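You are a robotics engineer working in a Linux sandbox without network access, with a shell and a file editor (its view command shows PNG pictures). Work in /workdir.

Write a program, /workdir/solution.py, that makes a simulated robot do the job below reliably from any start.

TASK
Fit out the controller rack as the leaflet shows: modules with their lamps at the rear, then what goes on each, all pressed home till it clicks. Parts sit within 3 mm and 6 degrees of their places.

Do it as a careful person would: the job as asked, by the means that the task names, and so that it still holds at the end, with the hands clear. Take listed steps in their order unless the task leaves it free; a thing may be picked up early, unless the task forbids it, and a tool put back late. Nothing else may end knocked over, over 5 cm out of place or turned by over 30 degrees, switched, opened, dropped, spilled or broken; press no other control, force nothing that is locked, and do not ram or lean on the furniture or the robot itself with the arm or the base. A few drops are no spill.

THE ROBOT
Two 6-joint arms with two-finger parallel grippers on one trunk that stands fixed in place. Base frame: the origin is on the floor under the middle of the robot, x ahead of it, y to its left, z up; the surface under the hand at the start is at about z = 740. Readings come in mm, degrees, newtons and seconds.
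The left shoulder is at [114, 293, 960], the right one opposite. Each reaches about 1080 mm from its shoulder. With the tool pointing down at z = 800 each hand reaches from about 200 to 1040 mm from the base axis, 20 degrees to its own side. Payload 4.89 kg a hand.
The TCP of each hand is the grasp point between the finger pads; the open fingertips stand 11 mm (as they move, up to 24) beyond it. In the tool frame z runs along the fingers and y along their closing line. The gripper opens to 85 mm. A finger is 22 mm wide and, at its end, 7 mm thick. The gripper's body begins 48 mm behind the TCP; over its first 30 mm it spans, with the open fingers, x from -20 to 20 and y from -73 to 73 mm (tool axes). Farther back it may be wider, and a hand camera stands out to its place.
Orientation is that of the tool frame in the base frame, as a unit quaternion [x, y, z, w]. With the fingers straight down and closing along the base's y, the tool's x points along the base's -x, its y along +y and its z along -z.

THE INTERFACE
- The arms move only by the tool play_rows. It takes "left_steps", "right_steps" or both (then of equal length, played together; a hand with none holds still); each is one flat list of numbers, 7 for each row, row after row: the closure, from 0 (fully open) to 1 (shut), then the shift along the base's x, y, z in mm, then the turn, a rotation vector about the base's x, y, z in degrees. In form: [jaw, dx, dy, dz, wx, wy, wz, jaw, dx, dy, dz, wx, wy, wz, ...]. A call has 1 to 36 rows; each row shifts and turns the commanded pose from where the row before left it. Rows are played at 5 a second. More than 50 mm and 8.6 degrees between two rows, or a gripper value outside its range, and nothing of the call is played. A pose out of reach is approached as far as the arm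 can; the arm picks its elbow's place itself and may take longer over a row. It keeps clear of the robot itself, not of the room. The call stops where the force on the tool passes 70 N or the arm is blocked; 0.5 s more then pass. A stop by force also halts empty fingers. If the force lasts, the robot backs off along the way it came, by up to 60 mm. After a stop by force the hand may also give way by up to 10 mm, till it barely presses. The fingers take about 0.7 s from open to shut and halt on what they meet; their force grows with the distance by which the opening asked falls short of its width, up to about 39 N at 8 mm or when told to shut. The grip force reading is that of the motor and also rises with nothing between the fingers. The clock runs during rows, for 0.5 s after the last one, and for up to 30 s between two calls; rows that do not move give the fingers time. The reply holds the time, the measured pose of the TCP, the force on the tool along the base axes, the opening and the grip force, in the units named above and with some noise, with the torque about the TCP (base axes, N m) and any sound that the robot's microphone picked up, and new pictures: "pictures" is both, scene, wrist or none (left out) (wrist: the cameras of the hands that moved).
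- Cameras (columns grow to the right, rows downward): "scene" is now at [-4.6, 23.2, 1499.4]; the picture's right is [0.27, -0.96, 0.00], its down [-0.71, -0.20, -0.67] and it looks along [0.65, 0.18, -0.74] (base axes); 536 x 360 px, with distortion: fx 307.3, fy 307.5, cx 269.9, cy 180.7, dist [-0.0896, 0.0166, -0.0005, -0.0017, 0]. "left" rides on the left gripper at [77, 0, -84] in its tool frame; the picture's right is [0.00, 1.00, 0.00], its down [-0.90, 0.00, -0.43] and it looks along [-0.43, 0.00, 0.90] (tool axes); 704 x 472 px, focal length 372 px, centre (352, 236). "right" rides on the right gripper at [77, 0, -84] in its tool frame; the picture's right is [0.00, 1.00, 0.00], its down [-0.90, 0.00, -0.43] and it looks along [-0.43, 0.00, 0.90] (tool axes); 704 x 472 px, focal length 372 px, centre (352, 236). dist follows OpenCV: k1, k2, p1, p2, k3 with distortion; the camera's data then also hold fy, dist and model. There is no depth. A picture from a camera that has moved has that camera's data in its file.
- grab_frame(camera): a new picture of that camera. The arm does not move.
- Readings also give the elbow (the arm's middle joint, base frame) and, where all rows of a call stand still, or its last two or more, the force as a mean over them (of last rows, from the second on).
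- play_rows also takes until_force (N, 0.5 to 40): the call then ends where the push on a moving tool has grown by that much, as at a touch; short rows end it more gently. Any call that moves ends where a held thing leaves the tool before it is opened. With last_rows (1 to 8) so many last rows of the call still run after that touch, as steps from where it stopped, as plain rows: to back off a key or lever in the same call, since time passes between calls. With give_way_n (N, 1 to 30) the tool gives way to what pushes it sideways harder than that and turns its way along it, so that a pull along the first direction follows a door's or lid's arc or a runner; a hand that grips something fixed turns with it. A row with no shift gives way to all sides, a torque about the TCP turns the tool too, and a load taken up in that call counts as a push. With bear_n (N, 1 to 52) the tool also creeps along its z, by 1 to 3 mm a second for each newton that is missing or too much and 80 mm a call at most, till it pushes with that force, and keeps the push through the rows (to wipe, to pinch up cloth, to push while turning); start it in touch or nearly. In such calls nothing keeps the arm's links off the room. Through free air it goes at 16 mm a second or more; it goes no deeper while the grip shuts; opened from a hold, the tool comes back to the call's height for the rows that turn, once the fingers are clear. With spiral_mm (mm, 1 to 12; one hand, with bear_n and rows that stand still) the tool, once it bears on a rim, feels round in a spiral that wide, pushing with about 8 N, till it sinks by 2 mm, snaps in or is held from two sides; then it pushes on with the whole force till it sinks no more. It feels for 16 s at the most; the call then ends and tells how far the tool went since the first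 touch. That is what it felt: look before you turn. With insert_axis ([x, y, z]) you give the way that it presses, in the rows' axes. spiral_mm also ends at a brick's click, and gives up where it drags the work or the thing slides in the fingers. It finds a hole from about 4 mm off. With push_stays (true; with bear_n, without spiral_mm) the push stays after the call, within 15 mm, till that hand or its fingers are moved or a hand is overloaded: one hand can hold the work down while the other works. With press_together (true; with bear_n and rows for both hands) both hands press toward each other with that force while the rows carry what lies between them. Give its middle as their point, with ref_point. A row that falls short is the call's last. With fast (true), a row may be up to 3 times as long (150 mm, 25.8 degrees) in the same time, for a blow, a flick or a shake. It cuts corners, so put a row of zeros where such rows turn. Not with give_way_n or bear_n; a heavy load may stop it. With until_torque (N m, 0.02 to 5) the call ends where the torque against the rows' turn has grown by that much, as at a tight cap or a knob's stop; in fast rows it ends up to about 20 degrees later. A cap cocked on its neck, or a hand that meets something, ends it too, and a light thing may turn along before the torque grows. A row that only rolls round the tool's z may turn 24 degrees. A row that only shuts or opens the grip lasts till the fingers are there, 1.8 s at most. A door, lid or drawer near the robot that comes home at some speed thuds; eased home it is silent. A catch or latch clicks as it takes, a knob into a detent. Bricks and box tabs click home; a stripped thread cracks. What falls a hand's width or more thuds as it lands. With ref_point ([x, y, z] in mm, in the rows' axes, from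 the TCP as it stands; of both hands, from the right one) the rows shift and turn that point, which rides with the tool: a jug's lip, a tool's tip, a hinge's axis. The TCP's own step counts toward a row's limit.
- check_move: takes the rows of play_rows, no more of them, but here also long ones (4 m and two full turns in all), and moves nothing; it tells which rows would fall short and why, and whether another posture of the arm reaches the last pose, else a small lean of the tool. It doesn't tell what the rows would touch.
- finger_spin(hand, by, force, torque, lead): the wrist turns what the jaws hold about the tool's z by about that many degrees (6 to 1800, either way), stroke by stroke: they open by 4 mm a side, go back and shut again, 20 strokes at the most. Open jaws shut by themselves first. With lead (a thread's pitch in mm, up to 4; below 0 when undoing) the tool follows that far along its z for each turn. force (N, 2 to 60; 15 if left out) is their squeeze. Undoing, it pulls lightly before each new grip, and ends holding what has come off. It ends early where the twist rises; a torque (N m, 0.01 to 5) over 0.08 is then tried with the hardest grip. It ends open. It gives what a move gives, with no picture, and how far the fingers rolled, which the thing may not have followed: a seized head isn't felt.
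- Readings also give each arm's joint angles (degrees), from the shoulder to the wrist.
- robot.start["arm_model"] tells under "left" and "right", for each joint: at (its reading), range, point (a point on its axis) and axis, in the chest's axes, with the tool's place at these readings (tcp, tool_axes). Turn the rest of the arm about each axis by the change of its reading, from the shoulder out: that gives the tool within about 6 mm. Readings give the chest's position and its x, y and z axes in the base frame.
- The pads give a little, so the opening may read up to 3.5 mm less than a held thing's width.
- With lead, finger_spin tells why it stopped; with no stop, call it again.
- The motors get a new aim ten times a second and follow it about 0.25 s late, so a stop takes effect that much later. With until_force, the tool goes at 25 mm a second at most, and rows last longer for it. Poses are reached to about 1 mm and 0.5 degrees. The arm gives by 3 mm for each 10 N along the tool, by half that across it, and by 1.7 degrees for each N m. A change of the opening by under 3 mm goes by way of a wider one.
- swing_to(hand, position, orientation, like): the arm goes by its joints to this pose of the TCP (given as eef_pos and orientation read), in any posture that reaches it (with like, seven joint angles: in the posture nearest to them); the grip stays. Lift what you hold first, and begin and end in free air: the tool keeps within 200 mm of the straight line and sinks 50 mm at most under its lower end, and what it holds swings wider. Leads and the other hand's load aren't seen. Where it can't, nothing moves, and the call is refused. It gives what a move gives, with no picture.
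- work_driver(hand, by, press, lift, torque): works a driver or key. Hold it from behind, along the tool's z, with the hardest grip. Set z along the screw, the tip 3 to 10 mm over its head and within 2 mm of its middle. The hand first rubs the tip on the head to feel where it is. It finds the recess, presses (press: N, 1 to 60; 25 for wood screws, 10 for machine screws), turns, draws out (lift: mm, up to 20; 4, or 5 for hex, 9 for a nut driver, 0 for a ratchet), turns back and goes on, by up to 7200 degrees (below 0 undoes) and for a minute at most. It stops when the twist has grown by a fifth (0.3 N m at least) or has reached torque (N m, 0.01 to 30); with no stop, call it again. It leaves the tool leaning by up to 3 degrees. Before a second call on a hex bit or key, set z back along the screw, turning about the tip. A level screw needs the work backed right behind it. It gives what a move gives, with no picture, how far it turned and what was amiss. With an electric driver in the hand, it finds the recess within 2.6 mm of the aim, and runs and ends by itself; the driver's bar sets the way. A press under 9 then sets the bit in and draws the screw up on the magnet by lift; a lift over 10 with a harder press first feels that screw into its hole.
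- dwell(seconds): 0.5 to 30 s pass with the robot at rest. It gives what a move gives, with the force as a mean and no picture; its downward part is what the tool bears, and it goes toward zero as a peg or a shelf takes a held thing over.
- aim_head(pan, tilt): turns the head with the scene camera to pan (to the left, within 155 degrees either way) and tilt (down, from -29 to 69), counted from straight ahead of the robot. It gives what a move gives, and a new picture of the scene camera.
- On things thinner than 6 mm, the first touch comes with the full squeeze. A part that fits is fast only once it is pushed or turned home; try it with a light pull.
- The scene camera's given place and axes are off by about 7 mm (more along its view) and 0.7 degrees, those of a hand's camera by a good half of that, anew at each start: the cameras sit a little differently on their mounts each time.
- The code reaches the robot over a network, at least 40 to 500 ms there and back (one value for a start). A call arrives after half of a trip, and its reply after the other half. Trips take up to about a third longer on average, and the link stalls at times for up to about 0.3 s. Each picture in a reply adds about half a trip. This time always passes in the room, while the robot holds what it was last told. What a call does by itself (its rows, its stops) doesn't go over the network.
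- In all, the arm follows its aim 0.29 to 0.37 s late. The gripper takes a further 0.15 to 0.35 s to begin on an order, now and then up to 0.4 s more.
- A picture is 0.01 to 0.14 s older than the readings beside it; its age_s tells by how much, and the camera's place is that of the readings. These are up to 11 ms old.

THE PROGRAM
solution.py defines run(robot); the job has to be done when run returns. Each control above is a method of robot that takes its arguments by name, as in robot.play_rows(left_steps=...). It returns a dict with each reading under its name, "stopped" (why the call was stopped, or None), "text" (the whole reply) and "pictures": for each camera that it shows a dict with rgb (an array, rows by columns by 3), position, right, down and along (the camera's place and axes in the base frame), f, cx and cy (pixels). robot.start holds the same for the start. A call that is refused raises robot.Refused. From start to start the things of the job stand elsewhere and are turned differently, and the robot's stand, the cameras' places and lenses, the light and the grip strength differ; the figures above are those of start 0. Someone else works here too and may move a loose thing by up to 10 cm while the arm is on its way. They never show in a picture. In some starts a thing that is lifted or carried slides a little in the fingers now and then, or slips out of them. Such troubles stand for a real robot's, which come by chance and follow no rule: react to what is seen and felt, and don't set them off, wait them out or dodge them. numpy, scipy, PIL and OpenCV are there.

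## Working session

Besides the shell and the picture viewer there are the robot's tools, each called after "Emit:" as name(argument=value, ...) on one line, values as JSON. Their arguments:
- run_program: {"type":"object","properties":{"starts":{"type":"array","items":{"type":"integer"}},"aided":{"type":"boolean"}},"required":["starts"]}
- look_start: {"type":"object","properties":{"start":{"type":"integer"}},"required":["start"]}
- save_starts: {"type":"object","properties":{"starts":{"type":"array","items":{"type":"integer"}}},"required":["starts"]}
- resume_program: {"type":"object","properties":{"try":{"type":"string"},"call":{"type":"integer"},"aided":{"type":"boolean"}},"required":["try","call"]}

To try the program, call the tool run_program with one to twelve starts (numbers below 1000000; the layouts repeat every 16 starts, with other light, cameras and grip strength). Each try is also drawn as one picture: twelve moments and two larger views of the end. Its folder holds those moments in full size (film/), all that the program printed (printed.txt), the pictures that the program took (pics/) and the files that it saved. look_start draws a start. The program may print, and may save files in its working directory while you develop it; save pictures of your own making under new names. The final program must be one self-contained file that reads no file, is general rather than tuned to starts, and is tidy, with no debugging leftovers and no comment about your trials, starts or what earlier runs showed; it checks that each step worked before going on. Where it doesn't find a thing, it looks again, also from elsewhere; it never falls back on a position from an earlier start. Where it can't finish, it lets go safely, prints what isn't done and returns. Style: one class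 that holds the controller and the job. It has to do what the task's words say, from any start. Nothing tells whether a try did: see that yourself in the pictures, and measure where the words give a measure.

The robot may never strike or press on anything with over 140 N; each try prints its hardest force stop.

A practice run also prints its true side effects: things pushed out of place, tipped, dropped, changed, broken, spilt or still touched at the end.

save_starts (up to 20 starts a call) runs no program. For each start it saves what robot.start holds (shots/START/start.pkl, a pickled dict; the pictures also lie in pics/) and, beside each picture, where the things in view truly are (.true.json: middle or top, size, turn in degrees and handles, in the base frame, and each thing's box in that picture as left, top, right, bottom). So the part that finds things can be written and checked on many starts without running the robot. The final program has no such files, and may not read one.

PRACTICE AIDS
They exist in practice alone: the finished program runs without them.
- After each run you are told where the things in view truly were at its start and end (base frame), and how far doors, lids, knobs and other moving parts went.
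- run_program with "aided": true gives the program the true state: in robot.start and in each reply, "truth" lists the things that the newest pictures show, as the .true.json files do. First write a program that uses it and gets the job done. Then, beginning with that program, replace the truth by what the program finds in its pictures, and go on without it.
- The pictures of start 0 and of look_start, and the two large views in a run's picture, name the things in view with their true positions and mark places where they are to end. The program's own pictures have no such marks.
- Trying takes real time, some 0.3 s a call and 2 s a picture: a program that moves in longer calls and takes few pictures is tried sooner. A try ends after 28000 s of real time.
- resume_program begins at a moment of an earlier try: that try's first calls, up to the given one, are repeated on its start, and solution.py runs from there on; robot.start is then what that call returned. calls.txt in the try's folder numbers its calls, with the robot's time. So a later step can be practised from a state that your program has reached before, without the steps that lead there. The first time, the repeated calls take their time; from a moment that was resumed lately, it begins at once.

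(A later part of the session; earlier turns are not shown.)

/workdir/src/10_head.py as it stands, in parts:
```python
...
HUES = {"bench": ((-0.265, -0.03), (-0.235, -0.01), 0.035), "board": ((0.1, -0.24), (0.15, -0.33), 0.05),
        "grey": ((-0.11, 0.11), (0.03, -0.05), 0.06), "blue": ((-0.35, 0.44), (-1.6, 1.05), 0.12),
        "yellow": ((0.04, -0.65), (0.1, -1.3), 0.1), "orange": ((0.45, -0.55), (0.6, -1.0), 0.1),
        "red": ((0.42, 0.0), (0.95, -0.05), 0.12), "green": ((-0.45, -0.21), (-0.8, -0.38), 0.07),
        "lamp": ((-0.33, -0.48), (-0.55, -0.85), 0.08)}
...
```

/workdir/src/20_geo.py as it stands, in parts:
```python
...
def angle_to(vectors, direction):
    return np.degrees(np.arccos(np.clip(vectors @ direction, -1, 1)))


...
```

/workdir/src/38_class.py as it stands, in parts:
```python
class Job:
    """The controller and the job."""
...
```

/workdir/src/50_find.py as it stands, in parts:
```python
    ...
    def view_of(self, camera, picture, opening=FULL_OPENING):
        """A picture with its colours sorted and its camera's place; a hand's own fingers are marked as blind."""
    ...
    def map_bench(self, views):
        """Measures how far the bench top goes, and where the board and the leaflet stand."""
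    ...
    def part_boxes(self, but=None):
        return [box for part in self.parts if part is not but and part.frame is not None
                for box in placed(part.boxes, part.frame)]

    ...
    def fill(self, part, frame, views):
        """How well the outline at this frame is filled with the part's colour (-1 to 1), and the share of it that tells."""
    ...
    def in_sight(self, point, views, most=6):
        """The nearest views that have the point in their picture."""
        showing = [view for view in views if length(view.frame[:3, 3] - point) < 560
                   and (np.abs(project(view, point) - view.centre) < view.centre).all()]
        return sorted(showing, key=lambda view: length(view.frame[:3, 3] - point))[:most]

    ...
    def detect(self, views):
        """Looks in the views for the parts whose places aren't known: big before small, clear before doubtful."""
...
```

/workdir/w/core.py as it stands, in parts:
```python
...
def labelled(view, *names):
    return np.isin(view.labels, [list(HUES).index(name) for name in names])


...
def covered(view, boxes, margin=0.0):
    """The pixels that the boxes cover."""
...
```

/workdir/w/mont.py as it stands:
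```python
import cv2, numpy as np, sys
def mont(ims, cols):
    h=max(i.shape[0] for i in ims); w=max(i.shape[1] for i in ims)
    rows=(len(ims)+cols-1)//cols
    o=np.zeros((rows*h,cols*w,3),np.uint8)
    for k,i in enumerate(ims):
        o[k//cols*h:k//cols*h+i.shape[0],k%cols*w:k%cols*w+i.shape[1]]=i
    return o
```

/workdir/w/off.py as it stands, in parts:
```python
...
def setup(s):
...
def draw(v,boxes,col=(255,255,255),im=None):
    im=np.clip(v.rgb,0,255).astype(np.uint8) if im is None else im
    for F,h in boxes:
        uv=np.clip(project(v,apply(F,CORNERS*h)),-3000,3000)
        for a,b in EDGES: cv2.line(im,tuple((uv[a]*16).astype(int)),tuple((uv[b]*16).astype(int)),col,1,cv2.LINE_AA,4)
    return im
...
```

```bash
cd /workdir && cat src/80_act.py src/99_dev.py; cat w/t5.py w/t9.py
```

```text
    # ------------------------------------------------------------------ handling

    def holds(self, plan):
        return -4.5 < self.width(plan.hand) - plan.width < 2.5

    def shift(self, *changes):
        """Plays plain shifts with the hand in use."""
        return self.play(self.hand, [[*change, 0, 0, 0] for change in changes])

    def lift(self, height):
        return self.move(self.hand, [pose(height * Z) @ self.tool(self.hand)])

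    def touch_down(self, distance, step):
        """Sinks till the tool meets something."""
        self.play(self.hand, [[0, 0, -step, 0, 0, 0]] * int(distance / step + 1), until_force=3)

    def ease(self):
        """Takes the push off the tool."""
        self.shift(max(self.force()[2] - 2, 0) * GIVE_PER_NEWTON * Z)

    def line_up(self, goal):
        """Comes down on the goal from straight above and makes up for the arm's slack; False if it was stopped."""
        over = pose(max(self.tool(self.hand)[2, 3] - goal[2, 3], 0) * Z) @ goal
        arrived = self.move(self.hand, [over]) and self.move(self.hand, [goal], until_force=6)
        for _ in range(3):
            miss = difference(self.tool(self.hand), goal)
            if arrived and (length(miss[:2]) > 0.4 or length(miss[3:]) > 0.5):
                arrived = self.play(self.hand, [miss])
        return arrived

    def withdraw(self, opening):
        """Opens the fingers, backs off along them and rises."""
        self.set_fingers(self.hand, opening)
        self.move(self.hand, [self.tool(self.hand) @ pose(-APPROACH * Z)])
        self.rise()

    def confirm(self, part, view):
        """Checks in a close view that the part is still where it was measured, and refines that."""
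        if not self.review([view]):
            return False
        frame, support = self.rested(part, part.frame, [view], 1.0) or \
            snapped(part.boxes, part.frame, [view], self.screens(part), (0.3,) * 6)
        moved = difference(part.frame, frame)
        part.frame = nudged(part.frame, moved * (0.6, 0.6, 1, 1, 1, 0.6))
        return support > 0.45 and length(moved[:2]) < 3

    def pick(self, plan):
        """Takes hold of the part; False, with the hand empty and clear, if that fails."""
        hand, part = plan.hand, plan.part
        self.use(hand)
        self.set_fingers(hand, plan.opening)
        if not self.travel(hand, part.frame @ plan.grasp @ pose(-APPROACH * Z)):
            return False
        view = self.picture()
        if not self.confirm(part, view):
            return False
        tool = self.tool(hand) @ inverse(view.tool) @ part.frame @ plan.grasp
        self.move(hand, [tool @ pose(-APPROACH * Z), tool], until_force=7)
        if length(difference(self.tool(hand), tool)[:3]) < 3:
            self.set_fingers(hand, 0)
            if self.holds(plan):
                plan.origin, plan.view, aimed = part.frame, self.picture(), inverse(plan.grasp)
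                miss = difference(aimed, inverse(plan.view.tool) @ part.frame)
                plan.grip = plan.seen = plan.first_grip = nudged(aimed, miss * (1, 0, 1, 0, 1, 0))
                part.frame, part.held, self.carrying = None, True, plan
                return True
        self.withdraw(plan.opening)
        self.lose(part)
        return False

    def check_grip(self, plan):
        """Measures how the part sits in the fingers now; False if that can't be made out."""
        view = self.picture()
        grip, match = slid(plan.part, plan.first_grip, plan.view, view)
        if match > 0.4:
            plan.grip = grip
        plan.seen = inverse(self.tool(plan.hand)) @ view.tool @ plan.grip
        return match > 0.4 and self.holds(plan)

    def bring(self, plan, height):
        """Carries the part, with room for it to slide, till it hangs this high over its target."""
        load = placed(plan.part.boxes, plan.grip) + placed(plan.part.boxes, pose(8 * Z) @ plan.grip)
        return self.travel(plan.hand, pose(height * Z) @ plan.target @ inverse(plan.grip), load) and self.holds(plan)

    def above_target(self, plan):
        return (self.tool(plan.hand) @ plan.seen)[2, 3] - plan.target[2, 3]

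    def insert(self, plan):
        """Feels the held part into its seat with a light push, trying to each side if need be, and presses it home."""
        depth, aim = plan.part.depth, np.zeros(3)
        sides, lead = [2 * side * axis for axis in self.rack[:3, :2].T for side in (-1, 1)], np.zeros(3)
        for _ in range(7):
            if not self.check_grip(plan):
                return False
            if self.line_up(pose(aim + (depth + 2) * Z) @ plan.target @ inverse(plan.seen)):
                self.shift(*[(depth / 2 - 2 - self.above_target(plan)) / 4 * Z] * 4)
                if self.above_target(plan) < depth - 2.2 and self.holds(plan):
                    self.press(plan)
                    return self.holds(plan)
                lead += self.force()
                self.ease()
                if not sides:
                    break
                aim = sides.pop(np.argmax(np.array(sides) @ lead))
            if not self.holds(plan):
                return False
            self.lift(5)
        return False

    def press(self, plan):
        """Presses the held part till it clicks or the fingers slip on it, giving way to what pushes it sideways."""
        clicks = self.clicks
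        for _ in range(12):
            force = self.force()
            if self.clicks > clicks or force[2] > 30 or self.above_target(plan) < -1.5 or not self.holds(plan):
                break
            self.shift([*np.clip(force[:2] / 6, -0.8, 0.8) * (np.abs(force[:2]) > 2), -2.2])
        plan.part.clicked = self.clicks > clicks

    def set_down(self, plan):
        """Stands the held part on the bench."""
        if self.check_grip(plan) and self.line_up(pose(2 * Z) @ plan.target @ inverse(plan.seen)):
            self.touch_down(6, 1)
        return self.holds(plan) and self.above_target(plan) < 2.5

    def put_away(self, plan):
        """Stands a part that couldn't be delivered on a free spot or where it came from, and lets go."""
        part, frame = plan.part, self.tool(plan.hand) @ plan.grip
        height = np.abs(frame[2, :3]) @ part.half
        for plan.target in [pose(spot + height * Z, frame[:3, :3]) for spot in self.free_spots(part)] + [plan.origin]:
            if not self.holds(plan) or self.bring(plan, 20):
                break
        if self.holds(plan):
            self.touch_down(120, 2.5)
            self.withdraw(min(plan.width + 12, FULL_OPENING))
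        self.carrying = None
        self.lose(part, self.tool(plan.hand)[:3, 3])
        self.rise()

    def transfer(self, plan):
        """Takes a part to the plan's target; False if it didn't get there."""
        part = plan.part
        if not self.pick(plan):
            return False
        hover = 2 * part.half[2] + part.depth + 10 if plan.home else 22
        if not (self.lift(22) and self.bring(plan, hover) and (self.insert if plan.home else self.set_down)(plan)):
            self.put_away(plan)
            return False
        self.ease()
        part.frame, part.seated, part.held, part.presses, self.carrying = plan.target, plan.home, False, 0, None
        self.withdraw(plan.release)
        return True

    def press_on(self, part):
        """Presses on a seated part with the shut fingertips, drawing it upright; False if they can't get at it."""
        crown = part.seat[:3, 3] + ((0, SOCKET_Y, SOCKET_DEPTH) if part.is_module else 0) + part.half[2] * Z
        lengthwise = part.boxes[-1][1][0] > part.boxes[-1][1][1]
        yaws = np.array([0, 180, 90, 270]) + 90 * (lengthwise == part.is_module)
        for hand, yaw in product(sorted(self.racks, key=lambda hand: hand != self.hand), yaws):
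            goal = self.racks[hand] @ pose(crown + (tip_reach(0) + 3) * Z, turn(Z, yaw) @ DOWN)
            start = pose(self.rack[:3, :3] @ part.offset) @ goal
            tools = pose(np.outer((0, 25), Z)) @ start
            if self.gaps(hand, tools, gripper_boxes(0), self.obstacles() + self.parked_arm(hand)).min() > 1:
                break
        else:
            return False
        self.use(hand)
        self.set_fingers(hand, 0)
        if not (self.travel(hand, tools[1]) and self.line_up(start)):
            self.lift(25)
            return False
        for _ in range(20):
            push, miss = self.force()[2], difference(self.tool(hand), goal)
            if push > 22 + 6 * part.presses or miss[2] > 7:
                break
            leaning = push > 4 and length(miss[:2]) > 1
            self.shift([*np.clip(miss[:2], -1.5, 1.5) * (push > 4), -0.7 if leaning else -2.5])
        self.ease()
        self.lift(30)
        return push > 20

    # ------------------------------------------------------------------ the job

    def sits_well(self, part):
        height = part.offset[2] - (0 if part.is_module else part.module.offset[2])
        return part.clicked and height < 1.8 and length(part.offset[:2]) < 2

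    def secure(self):
        """Checks all that is in the rack, and presses again on whatever hasn't clicked, stands proud or leans."""
        while True:
            self.inspect()
            stacks = [[part for part in self.parts if part.seated and (part is module or part.module is module)]
                      for module in self.parts if module.is_module and module.seated]
            amiss = [stack for stack in stacks if stack[-1].presses < 3 and not all(map(self.sits_well, stack))]
            if not amiss or any(not part.given_up for part in self.missing()):
                return
            for stack in amiss:
                stack[-1].presses += 1
                if self.press_on(stack[-1]):
                    for part in stack:
                        part.clicked = True

    def lies_in_seat(self, part):
        misses = difference(part.frame, self.seats(part, self.hand))
        return part.oriented and any(length(miss[:2]) < 4 and -miss[2] < part.depth - 1.5 and length(miss[3:]) < 10
                                     for miss in misses)

    def advance(self, part):
        """Makes one move toward seating a part; False if it came to nothing."""
        part.given_up = False
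        if any(not other.given_up for other in self.missing()):
            self.survey(twist=35 * (part.tries - 1))
        if part.frame is None:
            part.tries += 3
            return False
        if not self.examine(part):
            return False
        if self.lies_in_seat(part):
            part.seated, part.presses = True, 0
        else:
            plan = self.plan(part)
            if plan is not None and plan.part is not part:
                plan = self.plan(part) if self.examine(plan.part) else None
            if plan is None or not self.transfer(plan):
                return False
        if part.seated:
            self.secure()
        return True

    def next_part(self):
        due = [part for part in self.parts if not part.seated and (part.is_module or part.module.seated)]
        return next((part for part in due if part.tries < MOST_TRIES), None)

    def work(self):
        if not self.find_rack() or not any([self.calibrate_hand("right"), self.calibrate_hand("left")]):
            return
        self.survey()
        while (part := self.next_part()) is not None:
            part.tries += 1
            if not self.advance(part) and part.tries > 1:
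                part.bias = self.random.normal(0, 0.4, (3, 3))

    def finish(self):
        """Lets go of whatever is still held, takes the hands clear and tells what isn't done."""
        if self.carrying is not None:
            self.put_away(self.carrying)
        if self.bench is not None:
            self.rise()
            self.travel(self.hand, self.parking(self.hand))
        for part in self.parts:
            if not (part.seated and self.sits_well(part)):
                print(f"Not done: the {part.name} is not home in its place.")


def run(robot):
    job = Job(robot)
    try:
        job.work()
    except robot.Refused as refusal:
        print(f"The robot refused a move: {refusal}")
    finally:
        job.finish()


# ---------------- development only
import pickle, time, traceback
RACK0 = [0, 0, 0]
class Proxy:
    def __init__(self, robot):
        self._r, self.start, self.Refused = robot, robot.start, robot.Refused
        self.log, self.truth, self.clock = [], robot.start.get('truth', []), 0.0
        self.pics = 0
        RACK0[:] = ([t['centre'] for t in self.truth if t['name'] == 'controller rack'] + [[0, 0, 0]])[0]
    def __getattr__(self, name):
        def call(**kw):
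            r = getattr(self._r, name)(**kw)
            keep = {k: v for k, v in r.items() if k != 'pictures'}
            keep['pictures'] = {c: dict({k: v for k, v in p.items() if k != 'rgb'}, sum=int(p['rgb'].sum())) for c, p in r.get('pictures', {}).items()}
            self.log.append((name, kw, keep)); self.pics += len(keep['pictures'])
            if r.get('pictures'):
                self.truth = r.get('truth', [])
                RACK0[:] = ([t['centre'] for t in self.truth if t['name'] == 'controller rack'] + [RACK0])[0]
            self.clock = r.get('clock', self.clock)
            heard = [l for l in r['text'].splitlines() if l.startswith('heard')]
            if r.get('stopped') or heard:
                h = 'left' if 'left_steps' in kw else 'right'
                say('   !', {k: v for k, v in kw.items() if 'steps' not in k}, (r.get('stopped') or '').split(': ')[-1][:40], heard, r.get(h + '_eef_pos'), r.get(h + '_force'), r.get(h + '_grip_width'))
            return r
        return call
LINES = []
def say(*a):
    LINES.append('%6.1f c%d p%d ' % (PROXY.clock, len(PROXY.log), PROXY.pics) + ' '.join(map(str, a)))
    if LOUD: print(LINES[-1], flush=True)
LOUD = False
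def rr(a, n=1): return np.round(a, n).tolist()
def yaw_of(F): return np.degrees(np.arctan2(F[1, 0], F[0, 0]))
def where(p, F):
    if F is None: return p.name + ' none'
    c = F[:3, 3] + (3 * F[:3, 2] if p.is_module else 0)
    out = '%s %s yaw %.0f tilt %.0f' % (p.name, rr(c, 0), yaw_of(F), angle_to(F[:3, 2], Z))
    T = [t for t in PROXY.truth if t['name'] == p.name]
    if T:
        t = min(T, key=lambda t: length(c - t['centre'])); dy = wrapped(yaw_of(F) - t['yaw'])
        out += ' | err %s dyaw %.1f true tilt %s' % (rr(c - t['centre']), dy if p.is_module else wrapped(2 * dy) / 2, t['tilt'])
    return out
def trace(name, after):
    inner = getattr(Job, name)
    def outer(self, *a, **k):
        t = time.process_time(); r = inner(self, *a, **k); after(self, r, time.process_time() - t, *a, **k); return r
    setattr(Job, name, outer)
def show_plan(p):
    if p is None: return 'NONE'
    return '%s %s %s cost %.1f w %.0f open %.0f rel %.0f askew %.0f tilt %.0f/%.0f at %s target %s' % (p.part.name, p.hand, 'HOME' if p.home else 'bench', p.cost, p.width, p.opening, p.release,
        angle_to(p.grasp[:3, 2], -Z), angle_to((p.part.frame @ p.grasp)[:3, 2], -Z), angle_to((p.target @ p.grasp)[:3, 2], -Z), rr(p.grasp[:3, 3] + tip_reach(p.width) * p.grasp[:3, 2], 0), rr(p.target[:3, 3], 0))
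trace('calibrate', lambda j, r, t, h, s: say('calib', h, r, len(s), rr(j.rack[:3, 3]), '%.2f' % yaw_of(j.rack), rr(j.mounts[h])))
trace('adopt', lambda j, r, t, p, f: say('  fit', where(p, f.frame), 'q %.2f ev %.2f' % (f.quality, f.evidence)))
trace('survey', lambda j, r, t, **k: say('surveyed t %.0f' % t, [p.name for p in j.missing()]))
trace('lose', lambda j, r, t, p, *a: say('LOST', p.name, rr(j.trouble, 0)))
trace('plan', lambda j, r, t, p: say('plan t %.1f' % t, show_plan(r)))
trace('confirm', lambda j, r, t, p, v: say('  confirm', r, where(p, p.frame), 'sup %.2f' % LAST['snapped'][1]))
trace('pick', lambda j, r, t, p: say('  pick', r, 'w %.1f' % j.width(p.hand), 'gf', j.reply[p.hand + '_grasp_force'], r and (rr(difference(inverse(p.grasp), p.grip)), where(p.part, p.view.tool @ p.grip))))
trace('check_grip', lambda j, r, t, p: say('  grip', r, 't %.1f match %.2f' % (t, LAST['slid'][1]), rr(difference(p.first_grip, p.grip)[[0, 2, 4]]), where(p.part, j.tool(p.hand) @ p.seen)))
trace('line_up', lambda j, r, t, g: say('  line', r, rr(difference(g, j.tool(j.hand)), 1)))
trace('shift', lambda j, r, t, *c: say('    shift', rr(np.sum(c, 0)), 'F', rr(j.force()), 'at', rr((j.tool(j.hand) @ j.carrying.seen - j.carrying.target)[:3, 3] if j.carrying else j.tool(j.hand)[:3, 3])))
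trace('press', lambda j, r, t, p: say('  press', p.part.clicked, 'above %.1f' % j.above_target(p)))
trace('press_on', lambda j, r, t, p: say('PRESS_ON', p.name, r))
def show_rack(j):
    out = []
    for p in j.parts:
        if p.seated:
            T = [t for t in PROXY.truth if t['name'] == p.name]; c = (j.rack @ p.seat)[:3, 3] + 3 * Z * p.is_module
            t = min(T, key=lambda t: length(c - t['centre'])) if T else None
            out.append('%s%s%s' % (p.name[:3], rr(p.offset), '' if t is None else '/%.1f,%.1f,%d,%d' % (RACK0[1] - p.seat[0, 3] - t['centre'][1], t['centre'][0] - RACK0[0] - p.seat[1, 3], t['centre'][2] - (798 if p.is_module else 837), t['tilt'])))
    return ' '.join(out).replace(', ', ',')
trace('inspect', lambda j, r, t: say('  rack t %.1f' % t, show_rack(j)))
trace('travel', lambda j, r, t, h, g, *a, **k: r or say('  TRAVEL FAILED', h, rr(g[:3, 3], 0), rr(difference(j.tool(h), g))))
trace('look_at', lambda j, r, t, *a, **k: r or say('  NO VIEW', rr(a[0], 0), rr(a[1:], 0)))
trace('transfer', lambda j, r, t, p: say('transfer', p.part.name, r, 'SEATED' if p.part.seated else ''))
LAST = {}
def keep(name):
    inner = globals()[name]
    def outer(*a, **k):
        LAST[name] = inner(*a, **k); return LAST[name]
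    globals()[name] = outer
keep('slid'); keep('snapped')
def capped(j, inner=Job.next_part):
    return inner(j) if PROXY.clock < CAP else say('CAPPED')
Job.next_part = capped
CAP = 1500
core_run = run
def run(robot):
    global PROXY
    PROXY = Proxy(robot)
    try:
        core_run(PROXY)
    except Exception:
        say(traceback.format_exc()); print(LINES[-1][-600:])
    finally:
        open('trace.txt', 'w').write('\n'.join(LINES) + '\n')
        start = {k: v for k, v in robot.start.items()}
        pickle.dump(dict(start=start, log=PROXY.log), open('log.pkl', 'wb'))
    print('cpu %.0f pics %d' % (time.process_time(), PROXY.pics))
from off import *
ad=Job.adopt
def adopt(j,p,f): p.fit=f; return ad(j,p,f)
Job.adopt=adopt
for s in map(int,sys.argv[1:]):
    L,j,V,st=setup(s); T={t['name']:t for t in L['truth']}; lf=T['controller leaflet']
    vs=[v for v in V if v.tag in('survey',)]
    j.map_bench([v for v in V if v.tag!='cart']+[j.view_of('scene',st['pictures']['scene'])])
    t=time.time(); j.detect(vs); out=[]; qs=[]; t=time.time()-t
    j.map_clutter([v for v in V if v.tag!='cart'])
    for p in j.parts:
        if p.frame is None: out.append(p.name+' MISSING %.2f'%p.fit.quality); continue
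        d,dy,tl,tt=compare(p,L['truth']); f=p.fit; qs.append((f.quality,length(d)))
        if length(d)>2 or (abs(dy)>3 and tt<40) or abs(tl-tt)>3 or f.quality<0.7:
            out.append('%s d%s yaw%.1f tilt %.0f/%d q %.2f ev %.2f'%(p.name,d.round(1),dy,tl,tt,f.quality,f.evidence))
    p=j.parts[10]; c=''
    if p.frame is not None:
        cv=[v for v in V if v.tag=='cart']; j.adopt(p,j.fit_part(p,cv,p.frame[:3,3],p.frame))
        c='cart q %.2f tilt %s ev %s'%(p.fit.quality,np.round(compare(p,L['truth'])[2:]),[np.round(mark_evidence(p,p.frame[None],[v],j.screens(p))[0],2).item() for v in cv])
    pickle.dump(dict(frames=[p.frame for p in j.parts],**{k:getattr(j,k) for k in 'rack racks level bench board leaflet bare clutter'.split()}),open(f'/tmp/state{s}.pkl','wb'))
    print(s,'t %.1f'%t,np.median(qs,0).round(2),'leaf',(apply(j.leaflet,[[0,96,0]])[0,:2]-lf['centre'][:2]).round(1),'%.1f'%wrapped(yaw(j.leaflet)-lf['yaw']),c,*['\n    '+o for o in out],flush=True)
from off import *
def show_plan(p):
    if p is None: return 'NONE'
    return '%s %s %s c%.1f w%.0f o%.0f r%.0f ask%.0f tilt %.0f/%.0f tip %s' % (p.part.name[:8], p.hand[0], 'HOME' if p.home else 'bench', p.cost, p.width, p.opening, p.release,
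        angle_to(p.grasp[:3, 2], -Z), angle_to((p.part.frame @ p.grasp)[:3, 2], -Z), angle_to((p.target @ p.grasp)[:3, 2], -Z), (p.grasp[:3, 3] + tip_reach(p.width) * p.grasp[:3, 2]).round(0)+0)
for s in map(int,sys.argv[1:]):
    st=pickle.load(open(f'/workdir/shots/{s}/start.pkl','rb')); j=Job(Record(start=st)); j.heading=0.; j.hand='left'
    S=pickle.load(open(f'/tmp/state{s}.pkl','rb'))
    for p,F in zip(j.parts,S.pop('frames')):
        p.frame=F; p.oriented=True
        if F is not None and not p.is_module and s!=7 and 'cart' in p.name or (F is not None and F[2,2]<-.9): V=F@p.alike; p.frame=V[V[:,2,2].argmax()]
    j.__dict__.update(S); out=[]; t=time.time(); n=0
    for p in j.parts:
        for k in range(4):
            if p.frame is None or p.seated: break
            pl=j.plan(p); n+=1
            if pl is None or not pl.home or pl.cost>5.5 or pl.hand=='right': out.append(('' if pl and pl.part is p else 'for %s: '%p.name)+show_plan(pl))
            if pl is None: break
            pl.part.frame=pl.target; pl.part.seated=pl.home; j.hand=pl.hand
    print(s,'t %.0f n %d'%(time.time()-t,n),*['\n    '+o for o in out],flush=True)
```

View /workdir/start0/pics/000_scene.png

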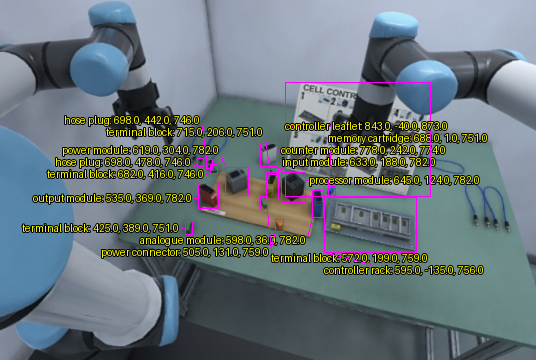

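```bash
cd /workdir/w && export OMP_NUM_THREADS=1 OPENBLAS_NUM_THREADS=1 && (timeout 560 python t5.py 0 1 2 3 4 5 6 7 > /tmp/a.txt 2>&1 & timeout 560 python t5.py 8 9 10 11 12 13 14 15 > /tmp/b.txt 2>&1; wait); cat /tmp/a.txt /tmp/b.txt
```

```text
0 t 12.2 [0.93 0.7 ] leaf [ 2.8 -2. ] -0.2 cart q 0.96 tilt [0. 0.] ev [2.99, 2.08, 0.0]
1 t 18.2 [0.91 1.37] leaf [2.9 0.5] 0.5 cart q 0.96 tilt [0. 0.] ev [3.36, 2.51, 0.0] 
    output module d[-0.3  0.7 -3.8] yaw-178.7 tilt 93/0 q 0.58 ev 0.00 
    counter module d[223.3 157.6   7.5] yaw-39.9 tilt 0/0 q 0.95 ev 1.74
2 t 15.6 [0.95 0.84] leaf [ 2.1 -2.3] 0.5 cart q 0.85 tilt [0. 0.] ev [0.0, 0.0, 0.0]
3 t 18.3 [0.9  0.86] leaf [ 2.2 -0.5] 0.4 cart q 0.92 tilt [0. 0.] ev [2.59, 2.78, 0.0]
4 t 35.1 [0.9  0.86] leaf [ 1.2 -1.2] 0.8 cart q 0.97 tilt [0. 0.] ev [0.76, 0.69, 0.0]
5 t 43.1 [0.88 0.83] leaf [ 1.9 -0.1] 0.3 cart q 0.81 tilt [0. 0.] ev [0.4, 3.11, 0.0]
6 t 10.9 [0.92 0.85] leaf [ 3.8 -2. ] -0.6 cart q 0.84 tilt [0. 0.] ev [1.45, 2.46, 0.0]
7 t 12.4 [0.94 0.84] leaf [ 1.8 -0.8] -0.2 cart q 0.94 tilt [90. 90.] ev [1.35, 0.89, 0.88]
8 t 12.4 [0.9  1.45] leaf [ 1.7 -1.5] 0.6 cart q 0.95 tilt [0. 0.] ev [0.0, 0.0] 
    processor module d[-1.  -0.9 -1.5] yaw0.1 tilt 10/10 q 0.86 ev 1.79
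9 t 21.3 [0.93 0.86] leaf [ 1.5 -1.3] 0.2 cart q 0.88 tilt [0. 0.] ev [2.53, 1.03, 0.0]
10 t 12.4 [0.93 1.13] leaf [ 1.2 -2.6] 0.0 cart q 0.96 tilt [0. 0.] ev [2.21, 0.0, 0.0]
11 t 12.7 [0.92 1.4 ] leaf [ 1.9 -0.5] 0.4 cart q 0.97 tilt [0. 0.] ev [0.0, 0.0, 0.0]
12 t 15.5 [0.95 0.51] leaf [ 2.1 -0.8] 0.3 cart q 0.95 tilt [0. 0.] ev [2.75, 1.93, 0.0]
13 t 13.3 [0.95 0.7 ] leaf [ 3.4 -2.3] 0.0 cart q 0.89 tilt [0. 0.] ev [1.39, 1.41, 0.0]
14 t 21.7 [0.89 0.84] leaf [ 1.6 -0.7] 0.3 cart q 0.88 tilt [0. 0.] ev [1.7, 0.0, 0.0]
15 t 10.6 [0.95 0.83] leaf [ 1.3 -0.3] 0.1 cart q 0.96 tilt [0. 0.] ev [3.16, 0.0]
```

```bash
cd /workdir/w && cat off.py data.py | head -90
```

```text
import sys,time; sys.path.insert(0,'/workdir/w')
exec(compile(open('/workdir/w/core.py').read(),'/workdir/w/core.py','exec'))
from data import *
from mont import mont
def setup(s):
    L=load(s); st=pickle.load(open(f'/workdir/shots/{s}/start.pkl','rb')); j=Job(Record(start=st))
    V=[j.view_of(e['h'],e['pic']) for e in L['log']]
    for h in ('right','left'):
        sg=[(v,rack_in(v,740)) for v,e in zip(V,L['log']) if e['h']==h]
        j.calibrate(h,[x for x in sg if x[1]])
    j.heading=0.
    for v,e in zip(V,L['log']): j.mounted(v); v.tag=e['tag']
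    return L,j,V,st
def yaw(F): return np.degrees(np.arctan2(F[1,0],F[0,0]))
def draw(v,boxes,col=(255,255,255),im=None):
    im=np.clip(v.rgb,0,255).astype(np.uint8) if im is None else im
    for F,h in boxes:
        uv=np.clip(project(v,apply(F,CORNERS*h)),-3000,3000)
        for a,b in EDGES: cv2.line(im,tuple((uv[a]*16).astype(int)),tuple((uv[b]*16).astype(int)),col,1,cv2.LINE_AA,4)
    return im
def compare(p,T):
    c=p.frame[:3,3]+(3*p.frame[:3,2] if p.is_module else 0)
    t=min([t for t in T if t['name']==p.name],key=lambda t:length(c-t['centre']))
    dy=wrapped(yaw(p.frame)-t['yaw']); dy=dy if p.is_module else wrapped(2*dy)/2
    return c-t['centre'],dy,angle_to(p.frame[:3,2],Z),t['tilt']
import pickle, glob, os, numpy as np, cv2
def folder(s):
    return glob.glob(f'/workdir/runs/00[78]_start{s}')[0]
def load(s):
    d=folder(s); L=pickle.load(open(d+'/log.pkl','rb'))
    files=[f for f in sorted(glob.glob(d+'/pics/*.png')) if not os.path.basename(f).startswith('000')]
    assert len(files)==len(L['log']),(len(files),len(L['log']))
    for e,f in zip(L['log'],files):
        rgb=cv2.imread(f)[...,::-1].copy()
        assert int(rgb.sum())==e['sum']
        e['pic']['rgb']=rgb; e['file']=f
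    return L
```

```bash
cd /workdir/w && export OMP_NUM_THREADS=1 OPENBLAS_NUM_THREADS=1 && (timeout 560 python t9.py 0 1 2 3 4 5 6 7 > /tmp/a.txt 2>&1 & timeout 560 python t9.py 8 9 10 11 12 13 14 15 > /tmp/b.txt 2>&1; wait); cat /tmp/a.txt /tmp/b.txt
```

```text
0 t 17 n 13 
    terminal l bench c10.0 w34 o50 r44 ask60 tilt 30/60 tip [-2.  0.  1.]
1 t 24 n 18 
    for power module: analogue l bench c4.6 w56 o72 r66 ask30 tilt 26/30 tip [-2.  0. -4.] 
    output m l bench c7.9 w68 o84 r78 ask90 tilt 43/45 tip [ 1. -1.  3.] 
    output m l bench c9.1 w56 o72 r66 ask60 tilt 30/60 tip [ 3.  0. 12.] 
    counter  l bench c3.3 w56 o72 r66 ask0 tilt 0/0 tip [ 0.  0. -6.] 
    counter  r HOME c4.2 w56 o72 r66 ask0 tilt 0/0 tip [0. 0. 2.] 
    terminal r bench c10.2 w34 o50 r44 ask45 tilt 45/45 tip [-4.  0. -1.] 
    terminal r HOME c3.4 w12 o28 r22 ask0 tilt 0/0 tip [0. 0. 0.] 
    terminal l bench c4.3 w12 o28 r22 ask15 tilt 15/15 tip [ 0.  1. -2.]
2 t 15 n 15 
    output m l bench c4.5 w56 o72 r66 ask105 tilt 15/15 tip [-3.  0.  1.] 
    output m r bench c8.3 w56 o72 r66 ask45 tilt 45/45 tip [0. 0. 0.] 
    output m r HOME c3.5 w56 o72 r66 ask0 tilt 0/0 tip [0. 0. 2.] 
    analogue r HOME c3.5 w56 o72 r66 ask0 tilt 0/0 tip [0. 0. 2.] 
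    counter  l bench c4.0 w56 o72 r66 ask0 tilt 0/0 tip [ 0.  0. -6.] 
    counter  r HOME c4.2 w56 o72 r66 ask0 tilt 0/0 tip [0. 0. 2.] 
    terminal r HOME c3.5 w12 o28 r22 ask0 tilt 0/0 tip [0. 0. 1.] 
    terminal r HOME c4.6 w34 o50 r44 ask0 tilt 0/0 tip [0. 0. 1.] 
    terminal r HOME c4.2 w34 o50 r44 ask0 tilt 0/0 tip [ 0.  0. -2.] 
    terminal r HOME c4.2 w34 o50 r44 ask0 tilt 0/0 tip [ 0.  0. -2.] 
    memory c r HOME c3.7 w10 o26 r20 ask0 tilt 0/0 tip [0. 0. 1.] 
    power co l HOME c6.9 w24 o40 r34 ask30 tilt 30/30 tip [-5.  0.  3.]
3 t 20 n 14 
    terminal l bench c3.9 w22 o38 r32 ask90 tilt 0/0 tip [-1.  0.  0.] 
    terminal l bench c10.2 w34 o50 r44 ask45 tilt 45/45 tip [ 4.  0. -1.]
4 t 10 n 12
5 t 21 n 14 
    terminal l bench c4.9 w34 o50 r44 ask90 tilt 0/0 tip [-2.  0.  6.] 
    terminal l bench c10.0 w34 o50 r44 ask30 tilt 60/30 tip [ 6.  0. -2.]
6 t 23 n 12 
    counter  r HOME c4.3 w56 o72 r66 ask15 tilt 15/15 tip [-1.  0. -4.] 
    terminal r HOME c3.4 w12 o28 r22 ask0 tilt 0/0 tip [0. 0. 0.]
7 t 21 n 16 
    input mo l bench c4.1 w56 o72 r66 ask90 tilt 0/0 tip [-3.  0.  0.] 
    input mo r bench c9.0 w56 o72 r66 ask60 tilt 30/60 tip [-4.  0. -2.] 
    input mo r HOME c3.6 w56 o72 r66 ask0 tilt 0/0 tip [0. 0. 2.] 
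    memory c l bench c8.1 w22 o27 r32 ask90 tilt 0/0 tip [0. 2. 8.] 
    memory c l bench c12.2 w22 o38 r32 ask45 tilt 45/45 tip [ 0. -4. -2.]
8 t 13 n 12
9 t 14 n 13 
    output m r HOME c4.3 w56 o72 r66 ask15 tilt 15/15 tip [-1.  0. -4.] 
    analogue r HOME c3.5 w56 o72 r66 ask0 tilt 0/0 tip [0. 0. 2.] 
    counter  l bench c4.0 w22 o38 r32 ask0 tilt 0/0 tip [ 0.  0. -6.] 
    counter  r HOME c4.2 w56 o72 r66 ask0 tilt 0/0 tip [0. 0. 2.]
10 t 11 n 12
11 t 9 n 12 
    power co l HOME c5.6 w14 o23 r24 ask15 tilt 15/15 tip [ 0. -7.  2.]
12 t 11 n 12
13 t 13 n 12
14 t 12 n 12
15 t 15 n 13 
    power co l bench c9.1 w24 o40 r34 ask60 tilt 30/60 tip [-1.  0.  1.]
```

```bash
cd /workdir/w && export OMP_NUM_THREADS=1 && cat mont.py && cat > t11.py <<'E'
from off import *
ad=Job.adopt
def adopt(j,p,f):
    p.fit=f; print(p.name, None if f.frame is None else f.frame[:3,3].round(), round(f.quality,2), round(f.evidence,2)); return ad(j,p,f)
Job.adopt=adopt
s=int(sys.argv[1])
L,j,V,st=setup(s)
vs=[v for v in V if v.tag in('survey',)]
j.map_bench([v for v in V if v.tag!='cart']+[j.view_of('scene',st['pictures']['scene'])])
j.detect(vs)
for t in L['truth']: print(t['name'],t['centre'],t['yaw'],t['tilt'])
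ims=[draw(v,j.part_boxes()) for v in vs]
cv2.imwrite('/tmp/m.png',np.vstack([np.hstack(ims[i:i+2]) for i in range(0,min(len(ims)//2*2,8),2)])[...,::-1])
E
python t11.py 1
```

```text
import cv2, numpy as np, sys
def mont(ims, cols):
    h=max(i.shape[0] for i in ims); w=max(i.shape[1] for i in ims)
    rows=(len(ims)+cols-1)//cols
    o=np.zeros((rows*h,cols*w,3),np.uint8)
    for k,i in enumerate(ims):
        o[k//cols*h:k//cols*h+i.shape[0],k%cols*w:k%cols*w+i.shape[1]]=i
    return o
processor module [800. 146. 779.] 0.88 1.67
power module [782. 354. 779.] 0.87 1.74
analogue module [771.  57. 765.] 0.91 1.23
counter module [782. 417. 779.] 0.95 1.74
terminal block [625.  73. 746.] 0.98 2.14
terminal block [651. 500. 751.] 0.93 0.4
terminal block [587. 149. 751.] 0.91 0.0
terminal block [729. 407. 759.] 0.95 1.11
power connector [702. 467. 751.] 0.9 0.97
memory cartridge [658. 358. 759.] 0.93 0.0
input module [771. 248. 779.] 0.76 1.84
output module [780. 417. 778.] 0.58 0.0
power module [783.0, 353.0, 782.0] -90.0 0
processor module [800.0, 145.0, 782.0] 40.0 0
input module [771.0, 247.0, 782.0] 149.0 0
output module [783.0, 416.0, 782.0] -90.0 0
analogue module [771.0, 54.0, 768.0] 84.0 56
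counter module [559.0, 259.0, 774.0] -50.0 0
power connector [703.0, 466.0, 751.0] 90.0 0
memory cartridge [659.0, 358.0, 759.0] -122.0 0
terminal block [730.0, 406.0, 759.0] 25.0 0
terminal block [588.0, 148.0, 751.0] -179.0 0
terminal block [652.0, 499.0, 751.0] 168.0 0
terminal block [626.0, 72.0, 746.0] -34.0 90
controller rack [745.0, -85.0, 756.0] -90.0 0
module board [735.0, 260.0, 744.0] -90.0 0
controller leaflet [997.0, 103.0, 873.0] -84.0 0Traceback (most recent call last):
  File "/workdir/w/t11.py", line 11, in <module>
    for t in L['truth']: print(t['name'],t['centre'],t['yaw'],t['tilt'])
                                                     ~^^^^^^^
KeyError: 'yaw'
```

View /tmp/m.png

```text
The path /tmp/m.png does not exist. Please provide a valid path.
```

```bash
cd /workdir/w && export OMP_NUM_THREADS=1 && sed -i "s/t\['yaw'\],t\['tilt'\])/t.get('yaw'),t.get('tilt'))/; s/^for t in L.*//" t11.py && python t11.py 1 >/dev/null
```

```text
(no output)
```

View /tmp/m.png

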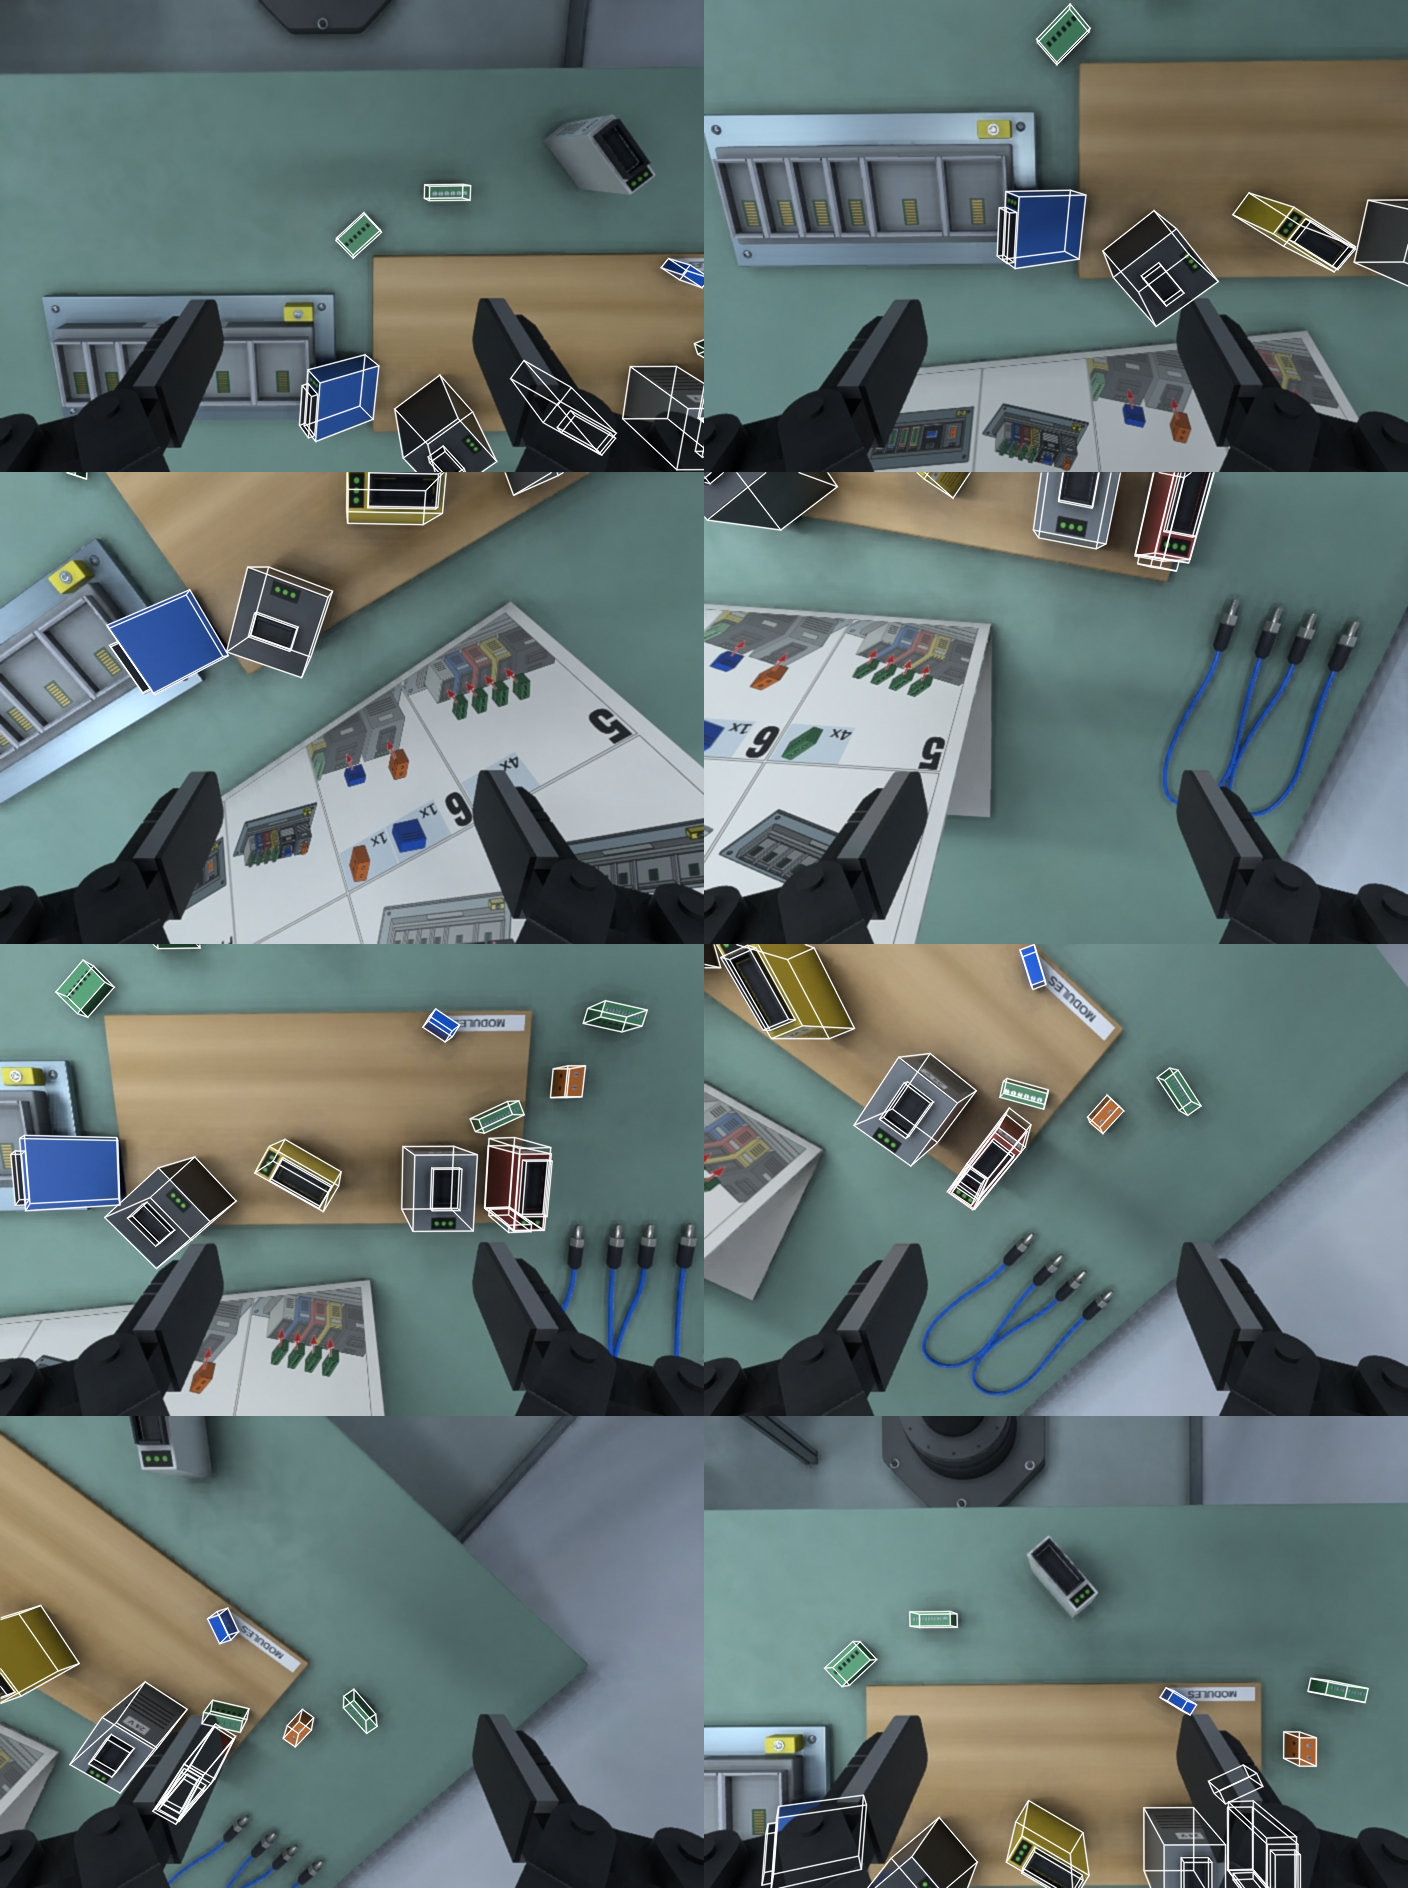

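```bash
cd /workdir/w && export OMP_NUM_THREADS=1 && cat > t12.py <<'E'
from off import *
fp=Job.fit_part
def fit_part(j,p,views,place,known=None):
    f=fp(j,p,views,place,known)
    if f.frame is not None and p.is_module:
        vs=j.in_sight(place,views)
        print(p.name,place.round(),f.frame[:3,3].round(),'tilt %.0f q %.2f ev %.2f'%(angle_to(f.frame[:3,2],Z),f.quality,f.evidence),np.round(j.fill(p,f.frame,vs),2), {n:int(sum((labelled(v,n)&covered(v,[(f.frame,p.half-1)])&~v.blind).sum() for v in vs)) for n in HUES})
    return f
Job.fit_part=fit_part
s=int(sys.argv[1])
L,j,V,st=setup(s)
vs=[v for v in V if v.tag in('survey',)]
j.map_bench([v for v in V if v.tag!='cart']+[j.view_of('scene',st['pictures']['scene'])])
j.detect(vs)
E
python t12.py 1; python t12.py 4
```

```text
processor module [807. 138. 746.] [800. 146. 779.] tilt 0 q 0.88 ev 1.67 [0.97 0.57] {'bench': 79, 'board': 368, 'grey': 30829, 'blue': 142, 'yellow': 2, 'orange': 0, 'red': 0, 'green': 134, 'lamp': 279}
power module [786. 355. 746.] [782. 354. 779.] tilt 0 q 0.87 ev 1.74 [0.99 0.58] {'bench': 5, 'board': 76, 'grey': 25577, 'blue': 50, 'yellow': 0, 'orange': 0, 'red': 188, 'green': 151, 'lamp': 313}
input module [765. 243. 768.] [771. 248. 779.] tilt 0 q 0.76 ev 1.84 [0.94 0.6 ] {'bench': 0, 'board': 561, 'grey': 9065, 'blue': 10, 'yellow': 18523, 'orange': 0, 'red': 0, 'green': 180, 'lamp': 525}
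output module [785. 418. 746.] [783. 418. 774.] tilt 1 q 0.61 ev 1.09 [0.96 0.05] {'bench': 23, 'board': 39, 'grey': 4225, 'blue': 20, 'yellow': 0, 'orange': 9, 'red': 7387, 'green': 104, 'lamp': 323}
analogue module [772.  54. 746.] [771.  57. 765.] tilt 56 q 0.91 ev 1.23 [1.   0.77] {'bench': 3, 'board': 0, 'grey': 616, 'blue': 22324, 'yellow': 0, 'orange': 0, 'red': 0, 'green': 60, 'lamp': 59}
counter module [555. 264. 746.] [558. 260. 771.] tilt 0 q 0.78 ev 1.70 [1.   0.79] {'bench': 0, 'board': 0, 'grey': 11584, 'blue': 51, 'yellow': 0, 'orange': 0, 'red': 0, 'green': 160, 'lamp': 278}
counter module [772. 250. 790.] [771. 248. 779.] tilt 0 q 0.75 ev 1.84 [0.89 0.32] {'bench': 0, 'board': 576, 'grey': 9076, 'blue': 10, 'yellow': 18560, 'orange': 0, 'red': 0, 'green': 180, 'lamp': 525}
counter module [785. 425. 779.] [782. 417. 779.] tilt 0 q 0.95 ev 1.74 [1.   0.21] {'bench': 2, 'board': 1, 'grey': 4167, 'blue': 20, 'yellow': 0, 'orange': 9, 'red': 7549, 'green': 108, 'lamp': 334}
input module [765. 243. 768.] [771. 248. 779.] tilt 0 q 0.76 ev 1.84 [0.94 0.6 ] {'bench': 0, 'board': 561, 'grey': 9065, 'blue': 10, 'yellow': 18523, 'orange': 0, 'red': 0, 'green': 180, 'lamp': 525}
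output module [785. 418. 746.] [780. 417. 778.] tilt 93 q 0.58 ev 0.00 [0.86 0.37] {'bench': 126, 'board': 444, 'grey': 4131, 'blue': 20, 'yellow': 0, 'orange': 8, 'red': 7621, 'green': 108, 'lamp': 334}
processor module [735. 257. 746.] [731. 260. 779.] tilt 0 q 0.80 ev 1.82 [0.99 0.62] {'bench': 8, 'board': 210, 'grey': 37528, 'blue': 200, 'yellow': 0, 'orange': 0, 'red': 1, 'green': 157, 'lamp': 335}
processor module [525. 375. 746.] [522. 373. 771.] tilt 0 q 0.58 ev 1.18 [0.86 0.83] {'bench': 1459, 'board': 0, 'grey': 19220, 'blue': 41, 'yellow': 0, 'orange': 0, 'red': 0, 'green': 113, 'lamp': 203}
processor module [735. 341. 779.] [731. 313. 790.] tilt 68 q 0.30 ev 0.00 [0.46 0.76] {'bench': 1409, 'board': 13381, 'grey': 39223, 'blue': 178, 'yellow': 640, 'orange': 0, 'red': 0, 'green': 160, 'lamp': 294}
processor module [798. 313. 746.] [731. 311. 791.] tilt 150 q 0.26 ev 0.40 [0.54 0.03] {'bench': 607, 'board': 12145, 'grey': 34614, 'blue': 219, 'yellow': 169, 'orange': 0, 'red': 0, 'green': 164, 'lamp': 234}
processor module [721. 271. 856.] [731. 264. 803.] tilt 93 q 0.33 ev 0.41 [0.7  0.93] {'bench': 291, 'board': 4371, 'grey': 26226, 'blue': 84, 'yellow': 1234, 'orange': 0, 'red': 0, 'green': 157, 'lamp': 337}
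power module [735. 257. 746.] [730. 259. 782.] tilt 100 q 0.36 ev 0.00 [0.89 0.64] {'bench': 248, 'board': 2000, 'grey': 36841, 'blue': 200, 'yellow': 0, 'orange': 0, 'red': 0, 'green': 157, 'lamp': 335}
power module [525. 375. 746.] [522. 368. 771.] tilt 0 q 0.81 ev 1.77 [0.99 0.85] {'bench': 140, 'board': 0, 'grey': 18706, 'blue': 41, 'yellow': 0, 'orange': 0, 'red': 0, 'green': 113, 'lamp': 203}
input module [798. 306. 746.] [793. 311. 771.] tilt 0 q 0.75 ev 1.85 [0.82 0.42] {'bench': 0, 'board': 1164, 'grey': 11191, 'blue': 31, 'yellow': 11910, 'orange': 0, 'red': 0, 'green': 254, 'lamp': 797}
output module [700. 432. 746.] [690. 435. 779.] tilt 0 q 0.82 ev 1.77 [1.   0.27] {'bench': 0, 'board': 0, 'grey': 2945, 'blue': 4, 'yellow': 0, 'orange': 0, 'red': 6637, 'green': 82, 'lamp': 244}
analogue module [679. 145. 768.] [682. 144. 779.] tilt 0 q 0.86 ev 1.79 [1.   0.51] {'bench': 0, 'board': 0, 'grey': 5705, 'blue': 12611, 'yellow': 0, 'orange': 0, 'red': 0, 'green': 210, 'lamp': 450}
counter module [735. 257. 746.] [730. 260. 782.] tilt 129 q 0.43 ev 0.00 [0.98 0.67] {'bench': 23, 'board': 305, 'grey': 32181, 'blue': 200, 'yellow': 0, 'orange': 0, 'red': 0, 'green': 124, 'lamp': 241}
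counter module [735. 341. 779.] [732. 340. 779.] tilt 0 q 0.89 ev 1.81 [1.   0.81] {'bench': 1, 'board': 3, 'grey': 26452, 'blue': 184, 'yellow': 0, 'orange': 0, 'red': 0, 'green': 274, 'lamp': 515}
processor module [735. 257. 746.] [731. 260. 779.] tilt 0 q 0.80 ev 1.82 [0.99 0.62] {'bench': 8, 'board': 208, 'grey': 37483, 'blue': 200, 'yellow': 0, 'orange': 0, 'red': 1, 'green': 157, 'lamp': 335}
input module [798. 306. 746.] [793. 311. 771.] tilt 0 q 0.81 ev 1.85 [0.82 0.42] {'bench': 0, 'board': 1158, 'grey': 11134, 'blue': 31, 'yellow': 11886, 'orange': 0, 'red': 0, 'green': 254, 'lamp': 796}
```

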